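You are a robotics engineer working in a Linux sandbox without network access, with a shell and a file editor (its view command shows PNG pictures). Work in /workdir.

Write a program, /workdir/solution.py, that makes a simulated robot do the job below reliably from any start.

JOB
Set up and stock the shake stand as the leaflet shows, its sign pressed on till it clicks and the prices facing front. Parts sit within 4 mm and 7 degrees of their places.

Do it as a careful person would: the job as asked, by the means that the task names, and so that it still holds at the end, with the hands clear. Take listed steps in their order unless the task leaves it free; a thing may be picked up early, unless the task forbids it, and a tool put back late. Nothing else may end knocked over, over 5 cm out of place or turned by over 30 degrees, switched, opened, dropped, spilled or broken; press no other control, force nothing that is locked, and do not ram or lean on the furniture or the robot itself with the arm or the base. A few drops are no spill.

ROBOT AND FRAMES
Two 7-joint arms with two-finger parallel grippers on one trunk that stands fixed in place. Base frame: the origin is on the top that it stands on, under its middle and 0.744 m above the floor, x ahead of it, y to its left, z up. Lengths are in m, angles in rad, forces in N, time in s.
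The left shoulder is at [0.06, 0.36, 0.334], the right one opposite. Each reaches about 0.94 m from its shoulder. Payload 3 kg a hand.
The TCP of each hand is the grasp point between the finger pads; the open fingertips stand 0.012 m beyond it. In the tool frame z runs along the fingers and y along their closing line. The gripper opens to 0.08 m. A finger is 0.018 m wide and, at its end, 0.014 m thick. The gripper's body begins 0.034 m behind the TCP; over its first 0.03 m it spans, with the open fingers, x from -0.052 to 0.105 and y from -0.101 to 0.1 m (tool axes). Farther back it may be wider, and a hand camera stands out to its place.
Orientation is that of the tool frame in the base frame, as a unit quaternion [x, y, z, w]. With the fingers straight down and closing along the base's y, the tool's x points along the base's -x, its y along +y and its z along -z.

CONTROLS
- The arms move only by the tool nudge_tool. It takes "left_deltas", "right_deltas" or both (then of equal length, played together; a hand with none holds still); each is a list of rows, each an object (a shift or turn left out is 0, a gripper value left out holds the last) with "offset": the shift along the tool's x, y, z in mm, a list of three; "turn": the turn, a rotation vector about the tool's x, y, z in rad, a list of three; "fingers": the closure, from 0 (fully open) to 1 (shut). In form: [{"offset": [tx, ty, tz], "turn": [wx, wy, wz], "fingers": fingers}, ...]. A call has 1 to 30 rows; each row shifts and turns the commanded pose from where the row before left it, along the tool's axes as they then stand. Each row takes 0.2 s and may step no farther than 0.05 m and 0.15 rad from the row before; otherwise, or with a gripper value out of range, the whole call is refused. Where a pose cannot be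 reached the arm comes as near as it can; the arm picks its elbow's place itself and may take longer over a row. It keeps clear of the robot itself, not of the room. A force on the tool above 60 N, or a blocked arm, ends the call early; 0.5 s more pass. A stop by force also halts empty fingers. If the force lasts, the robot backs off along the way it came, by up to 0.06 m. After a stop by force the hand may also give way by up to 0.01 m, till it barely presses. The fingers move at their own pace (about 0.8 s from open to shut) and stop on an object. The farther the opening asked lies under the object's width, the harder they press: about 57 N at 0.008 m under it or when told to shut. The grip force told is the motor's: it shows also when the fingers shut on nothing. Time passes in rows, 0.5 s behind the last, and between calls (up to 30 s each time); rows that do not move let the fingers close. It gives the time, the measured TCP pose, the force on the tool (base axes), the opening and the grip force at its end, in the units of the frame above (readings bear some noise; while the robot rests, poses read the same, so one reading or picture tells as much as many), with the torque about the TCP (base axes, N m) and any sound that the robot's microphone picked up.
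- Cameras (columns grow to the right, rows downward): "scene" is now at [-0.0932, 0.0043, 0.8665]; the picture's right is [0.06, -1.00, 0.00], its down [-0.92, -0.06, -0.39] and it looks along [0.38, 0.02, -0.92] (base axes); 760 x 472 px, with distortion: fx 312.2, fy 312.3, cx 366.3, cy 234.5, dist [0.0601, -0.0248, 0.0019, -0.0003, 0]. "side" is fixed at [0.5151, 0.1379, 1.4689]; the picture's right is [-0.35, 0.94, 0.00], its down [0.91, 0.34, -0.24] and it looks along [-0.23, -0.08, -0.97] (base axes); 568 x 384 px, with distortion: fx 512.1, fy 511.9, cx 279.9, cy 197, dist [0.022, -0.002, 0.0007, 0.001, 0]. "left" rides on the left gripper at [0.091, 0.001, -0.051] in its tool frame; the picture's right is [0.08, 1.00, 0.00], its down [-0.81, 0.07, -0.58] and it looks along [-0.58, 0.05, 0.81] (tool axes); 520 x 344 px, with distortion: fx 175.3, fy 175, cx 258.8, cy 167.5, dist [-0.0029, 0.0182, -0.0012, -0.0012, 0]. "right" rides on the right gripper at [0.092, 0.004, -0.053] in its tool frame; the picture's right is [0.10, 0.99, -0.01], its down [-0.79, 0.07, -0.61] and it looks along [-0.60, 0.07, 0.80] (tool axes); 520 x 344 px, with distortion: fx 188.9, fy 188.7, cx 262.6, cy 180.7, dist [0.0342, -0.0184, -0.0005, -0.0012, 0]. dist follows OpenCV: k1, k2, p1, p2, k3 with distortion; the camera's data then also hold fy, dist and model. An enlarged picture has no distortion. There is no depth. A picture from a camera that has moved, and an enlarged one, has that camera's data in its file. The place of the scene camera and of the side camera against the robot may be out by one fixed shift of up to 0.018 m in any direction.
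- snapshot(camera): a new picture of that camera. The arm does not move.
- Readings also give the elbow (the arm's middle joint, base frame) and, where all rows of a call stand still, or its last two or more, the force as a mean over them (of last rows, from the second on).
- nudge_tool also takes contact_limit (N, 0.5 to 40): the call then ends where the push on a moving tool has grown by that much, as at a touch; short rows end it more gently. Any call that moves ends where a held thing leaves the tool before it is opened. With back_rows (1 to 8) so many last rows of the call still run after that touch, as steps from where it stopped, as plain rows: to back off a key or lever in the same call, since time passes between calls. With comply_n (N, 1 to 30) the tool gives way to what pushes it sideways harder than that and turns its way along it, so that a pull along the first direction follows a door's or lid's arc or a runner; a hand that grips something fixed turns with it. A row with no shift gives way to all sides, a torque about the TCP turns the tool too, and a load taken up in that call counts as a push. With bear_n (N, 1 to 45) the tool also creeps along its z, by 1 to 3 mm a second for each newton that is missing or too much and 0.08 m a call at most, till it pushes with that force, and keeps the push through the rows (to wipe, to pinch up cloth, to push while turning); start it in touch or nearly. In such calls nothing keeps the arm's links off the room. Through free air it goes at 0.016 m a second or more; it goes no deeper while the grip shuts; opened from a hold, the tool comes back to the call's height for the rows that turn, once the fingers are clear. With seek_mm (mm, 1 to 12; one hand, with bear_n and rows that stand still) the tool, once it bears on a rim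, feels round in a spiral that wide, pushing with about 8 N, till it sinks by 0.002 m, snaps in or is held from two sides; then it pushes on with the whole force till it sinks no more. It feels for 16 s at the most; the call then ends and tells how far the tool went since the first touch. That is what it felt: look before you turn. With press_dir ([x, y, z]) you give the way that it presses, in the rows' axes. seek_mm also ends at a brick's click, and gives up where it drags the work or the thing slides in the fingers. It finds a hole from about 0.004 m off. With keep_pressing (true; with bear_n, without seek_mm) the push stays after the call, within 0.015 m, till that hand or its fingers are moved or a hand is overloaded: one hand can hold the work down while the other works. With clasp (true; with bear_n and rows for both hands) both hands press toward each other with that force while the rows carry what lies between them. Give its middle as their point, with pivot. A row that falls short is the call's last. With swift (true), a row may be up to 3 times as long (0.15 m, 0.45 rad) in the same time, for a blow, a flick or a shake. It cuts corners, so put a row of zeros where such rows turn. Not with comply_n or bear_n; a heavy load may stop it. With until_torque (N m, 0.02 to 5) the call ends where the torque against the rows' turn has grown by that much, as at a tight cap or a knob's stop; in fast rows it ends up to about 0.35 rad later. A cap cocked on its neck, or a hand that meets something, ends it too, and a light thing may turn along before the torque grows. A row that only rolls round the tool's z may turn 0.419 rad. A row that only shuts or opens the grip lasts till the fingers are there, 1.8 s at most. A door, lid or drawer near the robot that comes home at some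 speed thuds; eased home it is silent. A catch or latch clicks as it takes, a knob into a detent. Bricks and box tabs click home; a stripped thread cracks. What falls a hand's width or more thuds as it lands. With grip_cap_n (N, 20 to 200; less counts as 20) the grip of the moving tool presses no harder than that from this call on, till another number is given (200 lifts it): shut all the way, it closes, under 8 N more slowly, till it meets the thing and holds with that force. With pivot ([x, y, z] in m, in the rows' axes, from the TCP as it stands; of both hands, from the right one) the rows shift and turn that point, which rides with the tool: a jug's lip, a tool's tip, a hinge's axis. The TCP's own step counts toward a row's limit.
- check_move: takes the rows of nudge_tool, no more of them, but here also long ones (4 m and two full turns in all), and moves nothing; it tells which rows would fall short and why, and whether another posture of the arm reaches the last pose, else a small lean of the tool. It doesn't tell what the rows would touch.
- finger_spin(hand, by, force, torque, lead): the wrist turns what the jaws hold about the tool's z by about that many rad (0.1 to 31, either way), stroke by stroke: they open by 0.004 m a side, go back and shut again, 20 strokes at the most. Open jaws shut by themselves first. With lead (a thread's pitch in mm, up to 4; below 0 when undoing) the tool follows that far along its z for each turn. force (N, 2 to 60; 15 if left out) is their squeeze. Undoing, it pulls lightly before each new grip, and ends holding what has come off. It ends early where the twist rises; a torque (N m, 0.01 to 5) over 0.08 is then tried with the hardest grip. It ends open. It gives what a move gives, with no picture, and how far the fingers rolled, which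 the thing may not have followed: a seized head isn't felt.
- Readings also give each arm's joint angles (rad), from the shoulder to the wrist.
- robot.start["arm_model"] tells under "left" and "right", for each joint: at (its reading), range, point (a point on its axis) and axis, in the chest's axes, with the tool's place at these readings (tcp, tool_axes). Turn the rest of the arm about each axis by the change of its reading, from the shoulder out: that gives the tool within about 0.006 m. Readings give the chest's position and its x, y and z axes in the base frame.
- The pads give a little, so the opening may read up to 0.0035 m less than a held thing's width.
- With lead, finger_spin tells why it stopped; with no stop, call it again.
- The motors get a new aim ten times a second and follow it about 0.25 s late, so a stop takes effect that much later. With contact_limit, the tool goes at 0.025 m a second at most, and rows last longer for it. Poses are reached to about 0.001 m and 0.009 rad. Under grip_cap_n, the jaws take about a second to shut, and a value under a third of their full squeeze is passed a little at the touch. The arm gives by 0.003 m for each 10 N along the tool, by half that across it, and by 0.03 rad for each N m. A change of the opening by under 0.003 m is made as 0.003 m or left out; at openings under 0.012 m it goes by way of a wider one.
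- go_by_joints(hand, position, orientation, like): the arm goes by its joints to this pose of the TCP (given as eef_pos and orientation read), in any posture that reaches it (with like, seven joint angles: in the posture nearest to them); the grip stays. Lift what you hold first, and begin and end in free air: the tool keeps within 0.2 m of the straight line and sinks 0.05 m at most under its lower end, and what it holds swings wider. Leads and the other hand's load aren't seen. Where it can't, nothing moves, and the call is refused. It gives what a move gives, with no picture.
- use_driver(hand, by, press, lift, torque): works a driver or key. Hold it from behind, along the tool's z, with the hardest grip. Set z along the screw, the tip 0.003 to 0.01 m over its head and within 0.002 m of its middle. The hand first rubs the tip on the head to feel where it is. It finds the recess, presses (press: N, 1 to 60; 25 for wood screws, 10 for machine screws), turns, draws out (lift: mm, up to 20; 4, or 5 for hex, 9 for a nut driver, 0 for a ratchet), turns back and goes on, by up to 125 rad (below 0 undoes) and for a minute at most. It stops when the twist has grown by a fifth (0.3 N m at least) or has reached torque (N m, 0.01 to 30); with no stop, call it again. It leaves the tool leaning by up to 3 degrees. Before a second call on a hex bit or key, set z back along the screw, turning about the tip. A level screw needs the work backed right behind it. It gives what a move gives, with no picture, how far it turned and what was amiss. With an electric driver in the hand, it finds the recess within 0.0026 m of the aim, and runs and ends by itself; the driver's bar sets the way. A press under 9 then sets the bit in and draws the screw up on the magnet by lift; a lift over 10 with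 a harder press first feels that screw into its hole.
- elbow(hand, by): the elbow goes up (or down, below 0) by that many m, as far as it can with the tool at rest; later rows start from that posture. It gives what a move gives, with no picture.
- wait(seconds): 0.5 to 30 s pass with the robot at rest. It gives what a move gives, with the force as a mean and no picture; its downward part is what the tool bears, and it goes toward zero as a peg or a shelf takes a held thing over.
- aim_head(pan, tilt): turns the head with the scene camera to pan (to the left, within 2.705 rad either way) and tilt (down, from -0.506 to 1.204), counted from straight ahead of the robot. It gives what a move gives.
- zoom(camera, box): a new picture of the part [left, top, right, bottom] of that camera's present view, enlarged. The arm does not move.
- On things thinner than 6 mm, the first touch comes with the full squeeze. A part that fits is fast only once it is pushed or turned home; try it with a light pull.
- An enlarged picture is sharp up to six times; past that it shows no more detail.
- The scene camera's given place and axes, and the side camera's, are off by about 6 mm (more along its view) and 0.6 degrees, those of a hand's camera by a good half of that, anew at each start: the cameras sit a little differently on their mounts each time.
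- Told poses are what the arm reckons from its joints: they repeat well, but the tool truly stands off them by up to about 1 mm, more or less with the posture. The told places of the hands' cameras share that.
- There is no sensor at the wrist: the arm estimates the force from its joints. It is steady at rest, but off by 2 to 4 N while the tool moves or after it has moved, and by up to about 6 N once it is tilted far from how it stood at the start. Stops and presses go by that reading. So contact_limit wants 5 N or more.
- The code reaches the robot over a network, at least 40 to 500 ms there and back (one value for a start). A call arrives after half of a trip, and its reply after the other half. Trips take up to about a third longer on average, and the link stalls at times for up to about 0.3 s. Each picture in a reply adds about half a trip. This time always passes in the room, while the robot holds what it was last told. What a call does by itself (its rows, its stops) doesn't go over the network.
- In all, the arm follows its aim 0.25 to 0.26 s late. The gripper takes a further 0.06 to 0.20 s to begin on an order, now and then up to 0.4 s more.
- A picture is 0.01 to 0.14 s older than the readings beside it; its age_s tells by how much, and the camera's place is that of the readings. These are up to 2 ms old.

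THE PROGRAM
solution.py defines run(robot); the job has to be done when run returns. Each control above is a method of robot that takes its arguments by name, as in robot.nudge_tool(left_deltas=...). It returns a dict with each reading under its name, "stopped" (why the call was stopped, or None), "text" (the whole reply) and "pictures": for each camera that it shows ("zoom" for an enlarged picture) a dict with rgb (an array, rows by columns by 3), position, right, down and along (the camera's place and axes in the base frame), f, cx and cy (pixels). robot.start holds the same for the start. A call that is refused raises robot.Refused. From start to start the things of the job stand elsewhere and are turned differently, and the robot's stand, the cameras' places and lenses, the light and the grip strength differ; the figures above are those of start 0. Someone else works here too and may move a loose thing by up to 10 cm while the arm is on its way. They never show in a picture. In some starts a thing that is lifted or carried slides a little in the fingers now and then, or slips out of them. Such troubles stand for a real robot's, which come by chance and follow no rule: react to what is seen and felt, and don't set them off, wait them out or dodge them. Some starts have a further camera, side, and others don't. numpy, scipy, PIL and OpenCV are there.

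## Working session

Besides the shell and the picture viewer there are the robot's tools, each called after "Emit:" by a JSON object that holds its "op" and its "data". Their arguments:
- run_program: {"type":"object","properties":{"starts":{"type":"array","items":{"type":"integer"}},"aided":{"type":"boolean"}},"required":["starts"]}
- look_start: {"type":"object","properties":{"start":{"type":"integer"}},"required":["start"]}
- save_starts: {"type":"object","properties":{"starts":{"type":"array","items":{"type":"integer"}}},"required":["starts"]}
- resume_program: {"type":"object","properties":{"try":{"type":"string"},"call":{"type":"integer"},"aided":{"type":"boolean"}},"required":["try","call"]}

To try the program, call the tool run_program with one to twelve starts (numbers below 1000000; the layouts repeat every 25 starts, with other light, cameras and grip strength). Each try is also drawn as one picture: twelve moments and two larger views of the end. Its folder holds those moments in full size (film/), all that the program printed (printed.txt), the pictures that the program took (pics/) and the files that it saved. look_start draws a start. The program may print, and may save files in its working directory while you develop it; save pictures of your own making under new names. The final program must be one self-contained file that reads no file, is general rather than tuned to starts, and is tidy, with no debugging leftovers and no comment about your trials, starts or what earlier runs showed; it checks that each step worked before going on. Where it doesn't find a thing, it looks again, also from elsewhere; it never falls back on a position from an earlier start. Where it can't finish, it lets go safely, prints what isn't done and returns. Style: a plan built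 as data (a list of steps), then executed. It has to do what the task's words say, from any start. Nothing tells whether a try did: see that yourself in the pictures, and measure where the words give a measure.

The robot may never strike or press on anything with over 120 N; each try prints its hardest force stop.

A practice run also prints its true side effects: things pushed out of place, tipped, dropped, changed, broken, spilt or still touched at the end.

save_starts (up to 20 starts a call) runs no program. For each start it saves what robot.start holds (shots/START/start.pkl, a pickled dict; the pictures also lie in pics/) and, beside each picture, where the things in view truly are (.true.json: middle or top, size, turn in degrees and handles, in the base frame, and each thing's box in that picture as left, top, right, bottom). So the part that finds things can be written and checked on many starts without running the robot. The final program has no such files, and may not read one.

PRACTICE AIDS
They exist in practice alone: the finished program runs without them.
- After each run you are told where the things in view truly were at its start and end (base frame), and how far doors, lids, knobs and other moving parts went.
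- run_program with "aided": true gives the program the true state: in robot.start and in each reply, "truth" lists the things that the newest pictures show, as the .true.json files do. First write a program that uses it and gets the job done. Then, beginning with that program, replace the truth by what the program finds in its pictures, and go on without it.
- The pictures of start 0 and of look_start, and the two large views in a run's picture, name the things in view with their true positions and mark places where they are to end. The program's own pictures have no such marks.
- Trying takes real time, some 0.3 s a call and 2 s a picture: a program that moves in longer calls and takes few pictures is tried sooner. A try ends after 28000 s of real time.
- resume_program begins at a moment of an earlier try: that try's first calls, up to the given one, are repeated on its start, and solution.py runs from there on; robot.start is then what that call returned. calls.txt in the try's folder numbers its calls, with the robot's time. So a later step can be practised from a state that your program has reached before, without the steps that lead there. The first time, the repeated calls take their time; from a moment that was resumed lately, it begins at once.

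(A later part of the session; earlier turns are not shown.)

```bash
cd /workdir && wc -l src/*.py && cat src/70_grasps.py src/75_stand.py
```

```text
    92 src/10_geometry.py
   128 src/20_arm.py
   130 src/30_solids.py
   125 src/40_views.py
   156 src/45_things.py
   140 src/47_fit.py
   100 src/48_find.py
   102 src/50_rig.py
   183 src/60_motion.py
   204 src/65_scene.py
   251 src/67_survey.py
   178 src/70_grasps.py
   112 src/75_stand.py
   199 src/80_handling.py
   164 src/90_plan.py
  2264 total


# ---------------------------------------------------------------------------
# Choosing how to take a part from where it is to where it goes
# ---------------------------------------------------------------------------

HAND_GAP = 0.0025
STRADDLE = 0.04


@dataclass
class Grip:
    """The tool's pose in the part's frame, the width that it holds, and the openings to take and to let go."""
    pose: np.ndarray
    width: float
    opening: float
    release: float
    cost: float


# For each kind, in mm and degrees: the width held, the spare opening to take and to let go, the
# pads' depths under the top, the hand's turns about the upright, its offsets along the part, its tilts.
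HOLDS = {
    "base": (5.2, 17, 12, (18,), (90, -90), (-91.3, 91.3), range(-40, 41, 20)),
    "panel": (3, 20, 24, (22, 13), (0,), (0, -25, 25, -60, 60), range(-50, 51, 10)),
    "sign": (4, 20, 24, (22, 13), (0,), (0, -25, 25, -50, 50, -75, 75), range(-50, 51, 10)),
    "divider": (3, 17, 11, (22, 13), (0,), (0, -20, 20, -40, 40), range(-50, 51, 10)),
    "ticket": (46, 10, 4, (13, 6), (90, -90), (0,), range(-70, 71, 5)),
    "bottle": (34, 22, 8, (7,), (0,), (0,), range(-50, 51, 10)),
}


def grips_of(kind, scale):
    """The ways to hold a part from above, best first."""
    width, to_take, to_release, depths, *choices = HOLDS[kind]
    own, grips = Obstacles(Thing(kind, np.eye(4)).solids(scale)), []
    for depth, about, offset, tilt in itertools.product(depths, *choices):
        pose = (shift(offset * scale * MM, 0, (SHAPES[kind].height * scale - depth) * MM) @ turn(z=np.radians(about))
                @ FINGERS_DOWN @ turn(y=np.radians(tilt)) @ shift(z=-0.007 if kind == "ticket" else -0.003))
        if (own.distance(apply(pose, HAND_BALLS[:, :3])) - HAND_BALLS[:, 3]).min() > HAND_GAP:
            cost = (tilt / 45) ** 2 + abs(offset) / (30 if kind in ("panel", "sign") else 80) + (depths[0] - depth) / 10
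            grips.append(Grip(pose, *(width * scale + np.array([0, to_take, to_release])) * MM, cost))
    return sorted(grips, key=lambda grip: grip.cost)


@dataclass
class Approach:
    """A way in to a part's pose: the part's turn, offsets from there outward, and the posture at the outer end."""
    cost: float = np.inf
    turn: np.ndarray = None
    offsets: np.ndarray = None
    joints: np.ndarray = None

    def __bool__(self):
        return self.joints is not None


def best_approach(space, spot, turns, grip, opening, near=None, least_gap=HAND_GAP):
    """The best way to a spot over the part's like turns: from straight above, else slanting toward the shoulder.

    While the fingers straddle the part, the way does not slant along their closing line.
    """
    best, corners = Approach(), spot.corners
    inner = np.concatenate([np.linspace(a, b, 3, endpoint=False) for a, b in zip([np.zeros(3), *corners], corners)])
    outward = unit((spot.pose[:3, 3] - space.arm.shoulder) * [1, 1, 0])
    rises = np.arange(0, 0.18, 0.015)
    straddling = np.minimum(rises, max(STRADDLE - corners[-1, 2], 0))
    for own_turn in turns:
        tool = spot.pose @ own_turn @ grip.pose
        if space.finger_gap(tool[None], opening)[0] < least_gap or not len(joints := space.postures(tool)):
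            continue
        aside = np.outer(rises, outward) - np.outer(straddling, outward @ tool[:3, 1] * tool[:3, 1])
        for slant in (0.0, 0.7, 1.6):
            offsets = np.concatenate([inner, corners[-1] + np.outer(rises, UP) + slant * aside])
            poses = np.array([shift(*offset) @ tool for offset in offsets])
            loaded = space.hand_gap(poses)
            top = np.argmax((loaded > TRAVEL_GAP) & (offsets[:, 2] >= max(corners[-1, 2], 0.055)))
            gap = space.finger_gap(poses[:top + 1], opening).min()
            if not top or gap < least_gap or (slant and loaded[len(inner):top + 1].min() < 0):
                continue
            cost, outer = space.best_posture(poses[[*range(0, top, 3), top]], near, joints)
            cost += max(0.0, 1 - gap / 0.008) + 0.2 * slant
            if cost < best.cost:
                best = Approach(cost, own_turn, np.array([*corners, *offsets[len(inner) + 1:top + 1]]), outer)
            if cost < 1.5 or top == len(inner):
                break
    return best


@dataclass
class Move:
    """One hand's way to take a part and to set it on a spot."""
    cost: float = np.inf
    hand: str = None
    part: Thing = None
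    grip: Grip = None
    taking: Approach = None
    spot: Spot = None

    def __bool__(self):
        return self.hand is not None


def working_space(scene, hand, part, grip):
    """The room for handling a part with the other arm parked. Fingers may brush a ticket, which gives way."""
    solids = scene.room() + scene.solids(scene.every("ticket") if part.kind == "ticket" else [part])
    return Space(scene.rig, hand, solids, part.solids(scene.scale, inverse(grip.pose)), PARKED)


def within_reach(scene, part, spot, cost=np.inf):
    """Whether a hand can hold a part on a spot at less than that cost."""
    return any(best_approach(working_space(scene, hand, part, grip), spot, part.shape.symmetries(), grip,
                             grip.release).cost < cost
               for grip in grips_of(part.kind, scene.scale) for hand in HANDS)


def best_move(scene, part, source, spot, most=np.inf):
    """The best move of a part from one spot to another. A move like one that was tried before counts as harder."""
    best, turns = Move(most), part.shape.symmetries()
    for grip, hand in itertools.product(grips_of(part.kind, scene.scale), HANDS):
        if grip.cost + 1.0 > best.cost:
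            break
        space = working_space(scene, hand, part, grip)
        doubt = 1.5 ** sum(hand == used and gap_between(grip.pose, pose)[1] < 0.3 for used, pose in part.tried)
        setting = best_approach(space, spot, turns, grip, grip.release)
        if grip.cost + doubt * setting.cost < best.cost:
            taking = best_approach(space, source, turns, grip, grip.opening, setting.joints)
            if (cost := grip.cost + doubt * (setting.cost + taking.cost)) < best.cost:
                best = Move(cost, hand, part, grip, taking, spot)
    return best


def as_it_stands(part):
    """The spot that a part is on, at the very pose that it has."""
    spot = part.spot or Spot(part.pose)
    return replace(spot, offset=spot.offset @ inverse(spot.pose) @ part.pose)


def best_shove(scene, part, spot):
    """The best move that shifts a part to a nearby spot without lifting it."""
    move = best_move(scene, part, as_it_stands(part), spot)
    if move and not spot.support:
        space = working_space(scene, move.hand, part, move.grip)
        poses = [shift(z=0.01) @ blend(part.pose, spot.pose, share) @ move.grip.pose for share in np.linspace(0, 1, 9)]
        gaps = np.minimum(space.hand_gap(poses), space.hand_trunk_gap(poses) - 0.03)
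        if gaps.min() < min(0.008, gaps[0]):
            return Move()
    return move


def resting_spots(scene, part):
    """Free spots where a part can be set down, to be taken again in another way: in the rack, then on the table."""
    slots = [(x, y, yaw) for kind, x, y, yaw in RACK_SLOTS if kind == part.kind]
    if part.kind == "ticket":
        slots = itertools.product((-66, 0, 66), [SIGN_SLOT], (0, 180))
    others = [other.pose for other in scene.every(part.kind) if other is not part]
    for x, y, yaw in slots:
        spot = scene.spot(scene.the("rack"), (x, y, RACK_FLOOR), turn(z=np.radians(yaw)), OUT_OF_RACK)
        if all(gap_between(spot.pose, pose)[0] > 0.03 for pose in others):
            yield spot
    places = grid([0.26, 0.34, 0.42], np.linspace(-0.32, 0.32, 9), [scene.table])
    room = Obstacles(scene.furniture + scene.solids([part])).distance(places)
    for index, quarters in itertools.product(np.argsort(-room)[:3], {"bottle": [0], "ticket": range(4)}.get(part.kind, ())):
        if room[index] > 0.07:
            yield Spot(shift(*places[index]) @ turn(z=quarters * np.pi / 2))


def next_move(scene, parts, spot):
    """The best move that brings one of the parts to the spot, or else to where it can be taken there from."""
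    best = min((best_move(scene, part, as_it_stands(part), spot) for part in parts), key=lambda move: move.cost)
    for part in parts if best.cost > 8 else ():
        for rest in resting_spots(scene, part):
            if best_move(scene, part, rest, spot, min(best.cost - 3, 6)):
                if move := best_move(scene, part, as_it_stands(part), rest, best.cost - 3):
                    return move
    if not best:
        raise NoWay(f"no hand can take the {parts[0].kind} to its place")
    return best


# ---------------------------------------------------------------------------
# The places in the stand, and where its base has to be for the hands to get at them
# ---------------------------------------------------------------------------

QUARTER_TURN = turn(z=np.pi / 2)


@dataclass(eq=False)
class Seat:
    """A part's place in the stand: on what, where (mm), the way out, its cap in the drawing and how it is turned.

    The part is let go at the release pose, counted from its place.
    """
    name: str
    kind: str
    support: str
    place: tuple
    way_out: tuple
    drawn: tuple = None
    turn: np.ndarray = field(default_factory=shift)
    release: np.ndarray = field(default_factory=shift)

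    def spot(self, scene):
        return scene.spot(scene.the(self.support), self.place, self.turn @ self.release, self.way_out)

    def parts(self, scene):
        """The part that is in this seat, or else the loose ones that are meant for it."""
        parts = scene.every(self.kind)
        return ([part for part in parts if part.seat == self.name]
                or [part for part in parts if not part.seat and part.flavour == scene.stock.get(self.drawn)])

    def settle(self, scene, part):
        """Takes a part to sit in this seat."""
        part.spot = scene.spot(scene.the(self.support), self.place, self.turn, self.way_out)
        part.pose, part.seat = part.spot.pose, self.name


def stand_seats():
    """The parts' places, in the order of the leaflet."""
    sides = ("left", "middle", "right")
    seats = [Seat("back panel", "panel", "base", (0, PANEL_SLOT, FLOOR), ((0, 0, 38),)),
             Seat("sign", "sign", "panel", (0, 0, 150 - CLIP_DEPTH), ((0, 0, 14), (0, 0, 34), (0, -28, 70)))]
    seats += [Seat(f"{side} divider", "divider", "base", (x, TRAY_MIDDLE, FLOOR),
                   ((0, 0, 38), (0, 0, 52), (0, -28, 92)), turn=QUARTER_TURN)
              for side, x in (("left", -30), ("right", 30))]
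    seats += [Seat(f"{row} {sides[lane]} bottle", "bottle", "base", (x, y, FLOOR),
                   ((0, 0, 38), (0, -24, 82)), (row, lane))
              for row, y in ROWS.items() for lane, x in enumerate(LANES)]
    seats += [Seat(f"{sides[1 + out]} ticket", "ticket", "base", (LANES[1 + out], TICKET_SLOT, FLOOR),
                   ((0, 0, 13), (3.5 * out, 0, 15), (3.5 * out, 0, 24), (3.5 * out, -12, 64)), ("front", 1 + out),
                   release=shift(0.3 * MM * out, 0, (1 + 1.5 * abs(out)) * MM) @ turn(y=0.045 * out))
              for out in (0, -1, 1)]
    return seats


def miss_of(scene, part):
    """How far a seated part's middle is from its place, and how far the part is turned from it."""
    middle = shift(z=part.shape.height / 2 * scene.scale * MM)
    return gap_between(part.spot.ideal @ middle, part.pose @ middle)


def seats_in_reach(scene, base_pose, seats, cost):
    """Whether each part could be held in its seat at less than that cost, with the base at that pose."""
    scene = scene.imagined()
    scene.the("base").pose = base_pose
    for seat in seats:
        seat.settle(scene, seat.parts(scene)[0])
    for seat in reversed(seats):
        (part,) = seat.parts(scene)
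        if not within_reach(scene, part, seat.spot(scene), cost):
            return False
        scene.things.remove(part)
    return True


def can_build(scene, base_pose, seats):
    """Whether each part could be brought to its seat, with the base at that pose."""
    scene = scene.imagined()
    scene.the("base").pose = base_pose
    try:
        for seat in seats:
            seat.settle(scene, next_move(scene, seat.parts(scene), seat.spot(scene)).part)
    except NoWay:
        return False
    return True


def free_poses(scene, base):
    """Poses that the base could be slid to, by how far its corners would have to go."""
    others = Obstacles([*scene.furniture, *scene.solids([base]), *trunk_solids(scene.rig.arms.values())])
    steps, points = np.array([-90, -60, -40, -20, 0, 20, 40, 60, 90]) * MM, scene.points(base)
    changes = grid(steps, steps, np.radians([-75, -55, -40, -25, -12, 0, 12, 25, 40, 55, 75]))
    for x, y, yaw in sorted(changes, key=lambda change: np.linalg.norm(change * [1, 1, 0.1])):
        pose = shift(x, y) @ base.pose @ turn(z=yaw)
        if others.distance(apply(pose @ inverse(base.pose), points)).min() > 0.02:
            yield pose


def better_place(scene, seats):
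    """A move of the base to where the stand can be built, unless it can be built where it is."""
    base = scene.the("base")
    if seats_in_reach(scene, base.pose, seats, 4.5) and can_build(scene, base.pose, seats):
        return Move()
    poses = free_poses(scene, base)
    for cost in (2.6, 2.0, 1.6, 1.3):
        moves = (best_shove(scene, base, Spot(pose)) for pose in poses if seats_in_reach(scene, pose, seats, cost))
        move = next(filter(None, moves), Move())
        if move and can_build(scene, move.spot.pose, seats):
            return move
    return Move()
```

```bash
cd /workdir && cat src/80_handling.py
```

```text
# ---------------------------------------------------------------------------
# Taking, carrying and setting down
# ---------------------------------------------------------------------------

TOUCH = 8.0
DRAG = 35.0

# How a part may sit in the fingers after a good grip, and after it has slid in them.
SNUG = {"ticket": spread(0.2, 0.25, 0.5, 0.3, 0, 0), "bottle": spread(0.8, 0.3, 0.5, 0.2, 0.4, 0),
        **dict.fromkeys(("panel", "sign", "divider"), spread(1.5, 0.25, 0.5, 0.1, 0.3, 0.1))}
SLID = {"ticket": spread(0.3, 4, 6, 8, 0.3, 0.3),
        **dict.fromkeys(("panel", "sign", "divider", "bottle"), spread(5, 0.5, 7, 0.2, 4, 0.2))}

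# Sideways offsets of the tries to feel a part into a mouth.
PROBES = sorted(1.3 * MM * grid([0, 1, -1], [0, 1, -1], [0]), key=np.linalg.norm)


class Handler:
    """Carries out moves, and checks each stage by sight and touch."""

    def __init__(self, scene):
        self.scene, self.rig = scene, scene.rig

    def grasp(self, move):
        """Sees where the part stands and closes the fingers on it; gives the way out."""
        scene, rig, hand, part, grip = self.scene, self.rig, move.hand, move.part, move.grip
        expected = part.pose
        part.tried += (hand, grip.pose),
        scene.stand_at(hand, move.taking.joints)
        self.check_place(hand, *part.stack[:-1][:1], part)
        if gap_between(expected, part.pose)[0] > 0.008:
            raise Missing(f"the {part.kind} has been moved")
        tool = part.pose @ move.taking.turn @ grip.pose
        way = [shift(*offset) @ tool for offset in move.taking.offsets]
        rig.set_opening(hand, grip.opening)
        rig.glide(hand, *way[::-1], tool, contact_limit=TOUCH)
        if gap_between(rig.pose(hand), tool)[0] < 0.003:
            rig.set_opening(hand, 0)
        if not self.holds(hand, grip):
            rig.set_opening(hand, max(grip.opening, rig.opening(hand)))
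            self.draw_back(hand, way)
            raise Missing(f"the fingers did not get the {part.kind}")
        slip = inverse(tool) @ rig.pose(hand)
        pose = grip.pose @ shift(slip[0, 3], 0, slip[2, 3]) @ turn(y=rotation_vector(slip)[1])
        scene.held[hand], rig.sounds = (part, replace(grip, pose=pose)), ""
        part.origin = part.spot if part.support else Spot(part.pose)
        part.spot = None
        return way

    def take(self, move):
        way = self.grasp(move)
        move.part.seat = None
        if self.rig.glide(move.hand, way[0], speed=0.04):
            self.rig.glide(move.hand, *way[1:], speed=0.08)
        self.expect_held(move.hand)

    def shove(self, move):
        """Eases a part off its floor, shifts it to a spot close by and lets go of it there."""
        way, start = self.grasp(move), self.rig.pose(move.hand)
        if move.spot.clips and not move.part.clicked:
            self.press_home(move.hand, move.spot)
        self.shift_to(move.hand, move.spot)
        change = self.rig.pose(move.hand) @ inverse(start)
        self.let_go(move.hand, move.spot)
        self.draw_back(move.hand, [change @ pose for pose in way])

    def shift_to(self, hand, spot):
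        scene, start, (part, grip) = self.scene, self.rig.pose(hand), self.scene.held[hand]
        tool = min((spot.ideal @ own_turn @ grip.pose for own_turn in part.shape.symmetries()),
                   key=lambda pose: gap_between(start, pose)[1])
        self.rig.glide(hand, shift(z=0.002) @ start, speed=0.02)
        self.rig.glide(hand, shift(z=0.002) @ tool, contact_limit=1.5 * TOUCH if spot.support else DRAG)
        self.rig.glide(hand, shift(z=-0.003) @ self.rig.aims[hand], contact_limit=TOUCH)
        if spot.clips:
            scene.correct(spot.support, spot.support.spot.ideal)

    def let_go(self, hand, spot):
        part, grip = self.scene.held.pop(hand)
        self.rig.set_opening(hand, grip.release)
        part.pose, part.spot = spot.pose, spot

    def draw_back(self, hand, way):
        height = self.rig.pose(hand)[2, 3]
        self.rig.glide(hand, *[pose for pose in way[:-1] if pose[2, 3] > height], way[-1], speed=0.06)

    def holds(self, hand, grip):
        return -min(0.0035, 0.6 * grip.width) < self.rig.opening(hand) - grip.width < 0.0035

    def expect_held(self, hand):
        part, grip = self.scene.held[hand]
        if not self.holds(hand, grip):
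            raise Trouble(f"the {part.kind} slipped out of the fingers")

    def carry(self, hand, spot):
        """Takes the held part to where the way in to the spot begins."""
        part, grip = self.scene.held[hand]
        approach = best_approach(working_space(self.scene, hand, part, grip), spot, part.shape.symmetries(),
                                 grip, grip.release, self.rig.joints(hand), least_gap=0.5 * MM)
        if not approach:
            raise NoWay(f"the {part.kind} cannot be set down as it is held")
        self.scene.stand_at(hand, approach.joints)
        self.expect_held(hand)
        return approach

    def sits_as_taken(self, hand):
        """Measures the held part with the hand's own camera; tells whether it has kept its place in the fingers."""
        scene, (part, _) = self.scene, self.scene.held[hand]
        view, expected = scene.picture(hand, scene.points(part)), part.pose
        return scene.measure(part, [view], SNUG[part.kind], 0.65, 0.4) and gap_between(expected, part.pose)[0] < 0.003

    def measure_hold(self, hand):
        """Measures the held part with both cameras, the other hand's from the side."""
        scene, (part, _) = self.scene, self.scene.held[hand]
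        views = [scene.picture(hand, scene.points(part), 0.025)]
        with suppress(NoWay):
            ways = directions((55, 90, 125, -55, -90, -125), (15, 35), self.rig.pose(hand))
            views.append(scene.look_at(scene.points(part), ways, 0.3, scene.solids([part]), 0.025))
        scene.measure(part, views[-1:], SLID[part.kind])
        scene.measure(part, views, SLID[part.kind] / 3)

    def set_down(self, hand, spot):
        """Brings the held part down on a spot, lets go of it there and draws back."""
        scene, rig, (part, _) = self.scene, self.rig, self.scene.held[hand]
        approach = self.carry(hand, spot)
        for failures in range(3):
            if not self.sits_as_taken(hand) or failures:
                self.measure_hold(hand)
                approach = self.carry(hand, spot)
            if spot.support:
                self.check_place(hand, spot.support.stack[0])
            tool = spot.pose @ approach.turn @ scene.held[hand][1].pose
            way = [shift(*offset) @ tool for offset in approach.offsets]
            down = self.lower(hand, spot, tool, way)
            self.expect_held(hand)
            if down:
                if spot.clips:
                    self.press_home(hand, spot)
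                    self.shift_to(hand, spot)
                self.let_go(hand, spot)
                return self.draw_back(hand, [shift(*offset) @ rig.aims[hand] for offset in approach.offsets])
            self.draw_back(hand, way)
        raise Trouble(f"the {part.kind} does not go into its place")

    def check_place(self, hand, *things):
        """Measures things from where the hand now is, or else from elsewhere; the hand ends where it was."""
        scene, joints = self.scene, self.rig.joints(hand)
        for thing in things:
            points, play = scene.points(thing), (PLAY[thing.kind], 0.6 if thing.spot else 0.5)
            if not scene.measure(thing, [scene.picture(hand, points)], *play):
                view = scene.look_at(points, directions(OBLIQUE, (40, 60), thing.pose), 0.3, scene.solids([thing]))
                if not scene.measure(thing, [view], *play):
                    raise Missing(f"the {thing.kind} is no longer where it was")
        scene.stand_at(hand, joints)

    def lower(self, hand, spot, tool, way):
        """Goes down a way and feels for the spot's mouth; tells whether the part got in."""
        rig = self.rig
        if not rig.glide(hand, *way[::-1], contact_limit=1.5 * TOUCH):
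            if rig.readings["stopped"]:
                return False
            self.draw_back(hand, way)
            raise NoWay(f"the {hand} arm does not get there")
        trim = blend(np.eye(4), inverse(rig.pose(hand)) @ way[0], 0.8)
        for probe in PROBES:
            aside = shift(*spot.pose[:3, :3] @ probe)
            if self.sink(hand, aside @ way[0] @ trim, aside @ tool @ trim, 0.004 * spot.clips):
                return True
            rig.glide(hand, aside @ way[0] @ trim, speed=0.04)
        return False

    def sink(self, hand, mouth, tool, beyond):
        """Goes down from a mouth by touch; tells whether the part got well into it."""
        rig = self.rig
        rig.glide(hand, mouth, shift(z=-beyond) @ tool, contact_limit=TOUCH, speed=0.025)
        depth, before = mouth[2, 3] - tool[2, 3] - 0.003, np.inf
        while 0.002 < (height := rig.pose(hand)[2, 3] - tool[2, 3]) < before - 0.0008:
            rig.glide(hand, shift(z=-height) @ rig.pose(hand), contact_limit=TOUCH, speed=0.025)
            before = height
        return height < 0.45 * depth

    def press_home(self, hand, spot):
        """Presses the sign down, each time harder, till it clicks; but only if it is held near its middle."""
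        rig, (sign, grip) = self.rig, self.scene.held[hand]
        for force in (16, 26, 36, 45) if abs(grip.pose[0, 3]) < 0.035 else ():
            if "snap" in rig.sounds or rig.pose(hand)[2, 3] < (spot.pose @ grip.pose)[2, 3] - 0.005:
                break
            rig.nudge(hand, [{}] * 8, bear_n=force, press_dir=(-rig.pose(hand)[2, :3]).tolist())
            rig.aims[hand] = rig.pose(hand)
        sign.clicked = "snap" in rig.sounds

    def put_away(self, hand):
        """Sets the held part down wherever it can rest."""
        part, _ = self.scene.held[hand]
        for spot in resting_spots(self.scene, part):
            with suppress(NoWay):
                return self.set_down(hand, spot)
        self.set_down(hand, part.origin)
```

```bash
cd /workdir && cat src/90_plan.py src/67_survey.py
```

```text
# ---------------------------------------------------------------------------
# The job
# ---------------------------------------------------------------------------

TRIES = 3
WITHIN = 0.003, np.radians(5)
SHOVABLE = 0.008, np.radians(12)
ASKEW = spread(4, 4, 5, 5, 5, 4)


class Job:
    """The actions that the plan's steps name."""

    def __init__(self, robot):
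        self.rig = Rig(robot)
        self.scene = Scene(self.rig)
        self.survey = Survey(self.scene)
        self.handler = Handler(self.scene)

    def draw_in_hands(self):
        for hand in HANDS:
            self.rig.glide(hand, shift(-0.14, 0, 0.08) @ self.rig.pose(hand), speed=0.2)

    def find_leaflet(self):
        self.survey.seek("the leaflet", self.survey.find_leaflet)

    def find_base(self):
        self.survey.find_base()
        self.survey.calibrate()

    def read_leaflet(self):
        self.survey.read_leaflet()

    def find_parts(self):
        self.survey.find_rack()
        self.survey.seek("the bottles", self.survey.find_bottles)

    def read_tickets(self):
        self.survey.read_tickets()

    def make_room(self, *seats):
        for _ in range(3):
            if not (move := better_place(self.scene, seats)):
                return
            self.handler.shove(move)
            self.survey.seek("the base", self.survey.find_support, move.part)

    def fill(self, seat):
        """Brings a fitting part to a seat, and sees that it sits there."""
        scene, views = self.scene, []
        for _ in range(4):
            if self.sits(seat, views):
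                return
            parts, spot = seat.parts(scene), seat.spot(scene)
            if parts[0].seat and (seat.kind == "sign" or all(np.less(miss_of(scene, parts[0]), SHOVABLE))):
                move = best_shove(scene, parts[0], spot)
                if not move:
                    raise NoWay(f"no hand can set the {seat.name} right")
                self.handler.shove(move)
            else:
                move = next_move(scene, parts, spot)
                self.handler.take(move)
                self.handler.set_down(move.hand, move.spot)
            if move.spot is spot:
                seat.settle(scene, move.part)
                views = [] if seat.kind in ("panel", "sign") else [scene.picture(move.hand, scene.points(move.part))]
        raise Trouble(f"the {seat.name} does not sit in its place")

    def sits(self, seat, views):
        """Whether a seat holds its part just right; looks from two sides unless the views show that it does."""
        scene, part = self.scene, seat.parts(self.scene)[0]
        if not part.seat:
            return False
        if not (scene.measure(part, views, PLAY[part.kind]) and all(np.less(miss_of(scene, part), WITHIN))):
            part.pose = part.spot.pose
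            views = self.side_views(part)
            for thing in part.stack[1:]:
                if not any(scene.measure(thing, views, spreads) for spreads in (PLAY[thing.kind], ASKEW)):
                    raise Missing(f"the {thing.kind} is not in its place")
        return part.clicked == part.spot.clips and all(np.less(miss_of(scene, part), WITHIN))

    def side_views(self, *parts):
        """Views of parts in the stand from its left and from its right, from where the base is measured too."""
        scene, base, views, base_views = self.scene, self.scene.the("base"), [], []
        for azimuths in ((-65, -35, 35, 65), (-115, -145, 145, 115)):
            ways = directions(azimuths, (45, 65), base.pose)
            views.append(scene.look_at(scene.points(*parts), ways, 0.27, scene.solids(parts)))
            base_views.append(scene.picture(views[-1].camera, scene.points(base)))
        if not scene.measure(base, base_views, PLAY["base"], 0.5):
            raise Missing("the base is no longer where it was")
        return views

    def check(self, *seats):
        """Looks the finished stand over, and sets right what has shifted."""
        self.survey.read_tickets()
        views = self.side_views(*[seat.parts(self.scene)[0] for seat in seats])
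        self.scene.measure(self.scene.the("panel"), views, PLAY["panel"])
        for seat in seats:
            if not self.sits(seat, views):
                self.fill(seat)

    def clear_hands(self):
        for hand in HANDS:
            self.scene.travel(hand, PARKED)

    def recover(self, trouble):
        """Gets back to empty hands and a known table."""
        scene = self.scene
        if isinstance(trouble, Missing):
            self.survey.look_again()
        for hand, (part, grip) in list(scene.held.items()):
            if self.handler.holds(hand, grip):
                self.handler.put_away(hand)
            else:
                del scene.held[hand]
                part.pose, part.spot = part.origin.pose, part.origin
                self.survey.look_again()


@dataclass
class Step:
    title: str
    action: object
    arguments: tuple = ()


def make_plan():
    panel, sign, *others = seats = stand_seats()
    return [Step("draw the hands in", Job.draw_in_hands),
            Step("find the leaflet", Job.find_leaflet),
            Step("find the base", Job.find_base),
            Step("read the leaflet", Job.read_leaflet),
            Step("find the parts and the bottles", Job.find_parts),
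            Step("read the price tickets", Job.read_tickets),
            Step("see that the hands can get at the base", Job.make_room, seats),
            Step("stand the back panel in the base", Job.fill, (panel,)),
            Step("press the sign on till it clicks", Job.fill, (sign,)),
            *[Step(f"put in the {seat.name}", Job.fill, (seat,)) for seat in others],
            Step("check the stand", Job.check, [seat for seat in seats if seat.kind not in ("panel", "divider")]),
            Step("take the hands clear", Job.clear_hands)]


def carry_out(job, step):
    for tries_left in reversed(range(TRIES)):
        try:
            return step.action(job, *step.arguments)
        except Trouble as trouble:
            print(f"{step.title}: {trouble}")
            job.recover(trouble)
            if not tries_left:
                raise


def run(robot):
    job, plan = Job(robot), make_plan()
    for number, step in enumerate(plan):
        try:
            carry_out(job, step)
        except Trouble as trouble:
            print(f"Stopped, because {trouble}. Not done: {'; '.join(later.title for later in plan[number:])}.")
            return
    print("The stand is set up and stocked.")


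# ---------------------------------------------------------------------------
# Finding the things of the job, and reading the leaflet
# ---------------------------------------------------------------------------

POSTS = (("right", 0.28, -0.45), ("right", 0.32, -0.12), ("left", 0.28, 0.4), ("left", 0.32, 0.08))
POST_SHIFTS = ((0.0, 0.0), (0.07, -0.09), (-0.06, 0.09))

# The slots of the rack: what stands in each, where, and how it is turned.
SIGN_SLOT = 5
RACK_SLOTS = (("panel", 0, 55, 0), ("sign", 0, SIGN_SLOT, 0), ("divider", -135, 0, 90), ("divider", 135, 0, 90),
              ("ticket", -75, -55, 0), ("ticket", 0, -55, 0), ("ticket", 75, -55, 0))
OUT_OF_RACK = ((0, 0, 15),)

# How loosely each kind of part stands where it was last seen or put.
PLAY = {"panel": spread(1.2, 0.8, 0.3, 2, 0, 0.3), "sign": spread(1.2, 0.5, 0.3, 0.2, 0, 0.2),
        "divider": spread(1.2, 0.7, 0.3, 0.4, 0, 0.4), "ticket": spread(1.2, 0.9, 0.3, 0.2, 0, 1),
        "bottle": spread(3, 3, 0.2), "base": spread(1, 1, yaw=0.4), "rack": spread(1.5, 1.5, yaw=0.5, size=0.003)}
UNSEEN = shift(0.3, 0, -1)
PRICE_FIELD = MM * grid(np.linspace(-18, 18, 37), [0], np.linspace(15, 37, 12)).reshape(37, 12, 3)


def likest(colours, wanted):
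    """Pairs each colour with one of the wanted ones, so that they agree best in all; gives the indices."""
    differences = (np.array(colours)[:, None] - np.array(wanted)) @ (np.eye(3) - 0.2)
    return linear_sum_assignment((differences ** 2).sum(axis=2))[1]


class Survey:
    """Looks over the whole table from above and finds things in those views."""

    def __init__(self, scene):
        self.scene = scene
        self.views = []
        self.size_spread = 0.05
        self.leaflet = None
        self.lane_colours = []

    def look_over(self, dx, dy):
        for hand, x, y in POSTS:
            viewpoints = self.scene.viewpoints(hand, np.array([[x + dx, y + dy, 0]]), [UP], 0.52, rolls=1)
            for _, joints, _ in viewpoints:
                with suppress(NoWay):
                    self.views.append(self.scene.view_from(hand, joints))

    def seek(self, name, finder, *arguments):
        """Runs a finder on the views, and on more views from elsewhere for as long as it fails."""
        for number, post_shift in enumerate(POST_SHIFTS):
            if number or not self.views:
                self.look_over(*post_shift)
            with suppress(NoWay):
                if finder(*arguments):
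                    return
        raise Missing(f"cannot find {name}")

    def hunt(self, kind, count, without=(), area=WORK_AREA):
        scene = self.scene
        for view in self.views:
            view.pose = view.told @ scene.mounts[view.camera]
        known = [solid.grown(4 * MM) for solid in scene.solids(without)]
        return hunt(self.views, kind, scene.table, scene.scale, known + scene.furniture[1:], count, area)

    def find_leaflet(self):
        """Finds the leaflet and the wall behind it, and marks where other things seem to stand."""
        scene, shape = self.scene, SHAPES["leaflet"]
        del scene.furniture[1:]
        likeness, pose, size = self.hunt("leaflet", 3)[0]
        found = fit(self.views, shape, pose, size, spread(8, 8, 3, 0, 0, 2, 0.04))
        if likeness < 0.42 or found.share < 0.65:
            return False
        self.leaflet = moved(found.pose, found.scale, np.zeros(7)) @ SHEET
        easel = shape.solids[0].placed(found.pose, found.scale).grown(5 * MM)
        scene.furniture = [WALL.placed(self.wall_behind(found.pose[:3, 3], easel)), easel]
        scene.unexplored = [box((-160, 160), (-80, 80), (0, 170)).placed(self.hunt("rack", 2)[0][1])]
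        scene.unexplored += [drum(30, (0, 135)).placed(pose) for _, pose, _ in self.hunt("bottle", 14)]
        return True

    def wall_behind(self, place, easel):
        """The pose of the wall's foot: the clearest line on the table close behind the leaflet's place."""
        xs, ys, steps = np.arange(-0.1, 0.35, 0.004), np.arange(-0.7, 1.2, 0.02), 0
        ground = place + grid(xs, ys, [0]).reshape(len(xs), len(ys), 3)
        for view in self.views:
            shades = np.log(cv2.GaussianBlur(view.colours(ground), (3, 3), 0) + 8)
            shown = view.shows(ground.reshape(-1, 3), [easel]).reshape(ground.shape[:2])
            steps += np.minimum(np.linalg.norm(shades[4:] - shades[:-4], axis=2), 0.6) * shown[4:] * shown[:-4]
        lines = itertools.product(np.arange(0.1, 0.135, 0.004), np.arange(-0.14, 0.141, 0.005))
        behind, slant = max(lines, key=lambda line: steps[np.searchsorted(xs[2:], line[0] - line[1] * ys),
                                                          np.arange(len(ys))].sum())
        return shift(*place) @ shift(behind) @ turn(z=slant)

    def find_support(self, support):
        """Finds the base or the rack with all that it carries, for the first time or near where it last stood."""
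        scene = self.scene
        load = [support, *scene.resting_on(support)]
        shape, hiding = assembly(load, scene.scale), scene.solids(load)
        poses, area = [support.pose], support.pose[:2, 3:] + [-0.15, 0.15]
        if support.pose is UNSEEN:
            poses, area = [], WORK_AREA
        for pose in poses + [pose for _, pose, _ in self.hunt(support.kind, 2, load, area)]:
            points = apply(pose, np.concatenate([shape.edges[:, 0], apply(HALF_TURN, shape.edges[:, 0])]))
            view = scene.look_at(points, directions(range(0, 360, 60), [75]), 0.35, hiding, 0.03)
            best = max((self.fit_support(view, shape, pose @ own_turn, hiding) for own_turn in (np.eye(4), HALF_TURN)),
                       key=lambda found: found.share)
            if best.share > 0.66 and best.firmness > 0.55:
                scene.correct(support, shift(*best.pose[:2, 3], scene.table) @ turn(z=yaw_of(best.pose)))
                for panel in set(load) & set(scene.every("panel")):
                    scene.measure(panel, [view], PLAY["panel"])
                return True
        return False

    def fit_support(self, view, shape, pose, hiding):
        found, size = Fit(pose, self.scene.scale), self.size_spread
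        for spreads in (spread(10, 8, yaw=3, size=size), spread(2, 2, 0, 8 * size, 8 * size, 1, size / 3)):
            found = fit([view], shape, found.pose, found.scale, spreads, hiding)
        return found

    def unlike_views(self, hand, thing):
        """Views of a thing from near and far, each from a side and at a slant unlike the others."""
        scene, used = self.scene, []
        points, hiding = scene.points(thing), scene.solids([thing]) + scene.unexplored

        def merit(viewpoint):
            cost, _, camera = viewpoint
            return min((0.5 * gap_between(camera, other)[1] + 2 * np.linalg.norm(camera[2, :3] - other[2, :3])
                        + np.linalg.norm(camera[:3, 2] - other[:3, 2]) for other in used), default=0) - 0.25 * cost

        for distance, count in ((0.21, 3), (0.36, 5)):
            viewpoints = scene.viewpoints(hand, points, directions(range(0, 360, 60), (50, 68)), distance, hiding)
            viewpoints = viewpoints[:max(6, sum(cost < 1.6 for cost, _, _ in viewpoints))]
            while viewpoints and len(used) < count:
                viewpoints.sort(key=merit)
                _, joints, camera = viewpoints.pop()
                with suppress(NoWay):
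                    view = scene.view_from(hand, joints, points)
                    used.append(camera)
                    yield view

    def calibrate(self):
        """Learns the cameras' mounts, the table's height and the parts' size from views of the base."""
        scene, matches = self.scene, []
        base = scene.the("base")
        for hand in sorted(HANDS, key=lambda name: scene.is_at(name, PARKED)):
            fits = [self.fit_support(view, base.shape, base.pose, scene.unexplored)
                    for view in self.unlike_views(hand, base)]
            fits = [found for found in fits if found.share > 0.7]
            if len(fits) < 3:
                raise Trouble(f"the {hand} camera cannot make out the base")
            matches += [found.matches[0] for found in fits]
        base.pose, scene.scale, scene.mounts = calibrate(matches, base.pose, scene.scale, scene.mounts)
        scene.table, self.size_spread = base.pose[2, 3], 0.004

    def find_base(self):
        self.scene.things = [Thing("base", UNSEEN)]
        self.seek("the base", self.find_support, self.scene.the("base"))

    def find_rack(self):
        scene, rack = self.scene, Thing("rack", UNSEEN)
        scene.things = [scene.the("base"), rack]
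        for kind, x, y, yaw in RACK_SLOTS:
            spot = scene.spot(rack, (x, y, RACK_FLOOR), turn(z=np.radians(yaw)), OUT_OF_RACK)
            scene.things.append(Thing(kind, spot.pose, spot))
        self.seek("the rack", self.find_support, rack)

    def find_bottles(self):
        """Finds all the bottles that are not in the stand, and their flavours."""
        scene, shape, found = self.scene, SHAPES["bottle"], []
        loose = [bottle for bottle in scene.every("bottle") if bottle.spot and not bottle.support]
        flavours = [bottle.flavour for bottle in loose] if scene.every("bottle") else list(scene.stock.values())
        hiding = scene.solids(loose)
        for likeness, pose, _ in self.hunt("bottle", len(flavours) + 6, loose):
            bottle = fit(self.views, shape, pose, scene.scale, spread(4, 4, 0.5), hiding)
            if bottle.share > 0.62 and all(gap_between(bottle.pose, other)[0] > 0.04 for _, other in found):
                found.append((likeness + bottle.share, bottle.pose))
                hiding += Thing("bottle", bottle.pose).solids(scene.scale)
        if len(found) < len(flavours):
            return False
        poses = [pose for _, pose in sorted(found, key=lambda place: -place[0])[:len(flavours)]]
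        bottles = [Thing("bottle", pose, Spot(pose)) for pose in poses]
        scene.things = [thing for thing in scene.things if thing not in loose] + bottles
        scene.unexplored = []
        if bottles:
            self.name_flavours(bottles, [self.cap_colour(bottle) for bottle in bottles], flavours)
        return True

    def cap_colour(self, bottle):
        points = apply(bottle.pose, ring(9, 124)[:, 0] * self.scene.scale)
        seen = [(log_colour(view, points, self.scene.solids([bottle])), bare_table(view)) for view in self.views]
        return np.median([cap - table for cap, table in seen if cap is not None] or [np.zeros(3)], axis=0)

    def name_flavours(self, parts, colours, flavours):
        for part, index in zip(parts, likest(colours, [self.lane_colours[flavour] for flavour in flavours])):
            part.flavour = flavours[index]

    def read_leaflet(self):
        """Reads from the drawing which flavour goes where; a flavour is the number of the lane that it heads."""
        scene, sheet = self.scene, self.leaflet
        size = np.linalg.norm(sheet[:3, 0])
        pose, drawing = sheet @ np.diag([1 / size] * 3 + [1]), Shape([], rectangle(*DRAWING, 0, 4), 0)
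        for elevations in ((55, 65), (80,), (45,)):
            view = scene.look_at(apply(sheet, drawing.edges[:, 0]), directions((-125, -90, -55), elevations, pose),
                                 0.28, scene.solids(), 0.03)
            found = fit([view], drawing, pose, size, spread(6, 6, yaw=1, size=0.01), scene.solids())
            page = moved(found.pose, found.scale, np.zeros(7))
            caps = {(row, lane): log_colour(view, apply(page @ shift(x * MM, y * MM), ring(3, 0)[:, 0]), scene.solids())
                    for row, y in DRAWN_ROWS.items() for lane, x in enumerate(DRAWN_LANES)}
            if found.share > 0.6 and all(colour is not None for colour in caps.values()):
                self.lane_colours = [caps["front", lane] for lane in range(len(LANES))]
                scene.stock = {place: int(likest([colour], self.lane_colours)[0]) for place, colour in caps.items()}
                return
        raise Trouble("cannot read the leaflet's drawing")

    def read_tickets(self):
        """Learns each ticket's flavour, and turns its frame so that the price is on its front."""
        scene, colours = self.scene, {}
        tickets = scene.every("ticket")
        faces = np.concatenate([apply(ticket.pose, scene.scale * PRICE_FIELD[::6, ::3]) for ticket in tickets])
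        for azimuths, elevations in (((-90, -70, -110), (35, 50, 62)), ((-60, -120), (40, 55)), ((-90,), (25, 68))):
            ways = directions([*azimuths, *np.negative(azimuths)], elevations, tickets[0].pose)
            with suppress(NoWay):
                hand = scene.look_at(faces.reshape(-1, 3), ways, 0.22, scene.solids(tickets)).camera
                for ticket in tickets:
                    if colours.get(ticket) is None:
                        colours[ticket] = self.read_ticket(ticket, scene.picture(hand, scene.points(ticket)))
                if all(colour is not None for colour in colours.values()):
                    return self.name_flavours(tickets, list(colours.values()), range(len(LANES)))
        raise Missing("cannot read all the tickets")

    def read_ticket(self, ticket, view):
        """The colour of the face that the view shows, or None. A blank face is the ticket's back."""
        scene = self.scene
        if not scene.measure(ticket, [view], PLAY["ticket"]):
            return None
        side = np.sign(apply(inverse(ticket.pose), view.eye)[1])
        face = apply(ticket.pose @ shift(y=2 * MM * side), scene.scale * PRICE_FIELD)
        if view.shows(face.reshape(-1, 3), scene.solids([ticket])).mean() < 0.9:
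            return None
        colours = cv2.GaussianBlur(view.colours(face), (3, 3), 0) + 8
        shades = np.log(colours.mean(axis=2))
        if (np.abs(shades[2:] - shades[:-2]).mean() > 0.04) == (side > 0):
            ticket.pose = ticket.pose @ HALF_TURN
            ticket.spot = replace(ticket.spot, offset=ticket.spot.offset @ HALF_TURN)
        return np.log(np.median(colours, axis=(0, 1)))

    def look_again(self):
        """Finds the base, the rack and the loose bottles anew."""
        self.views = []
        if self.scene.every("bottle"):
            for kind in ("base", "rack"):
                self.seek(f"the {kind}", self.find_support, self.scene.the(kind))
            self.seek("the bottles", self.find_bottles)
```

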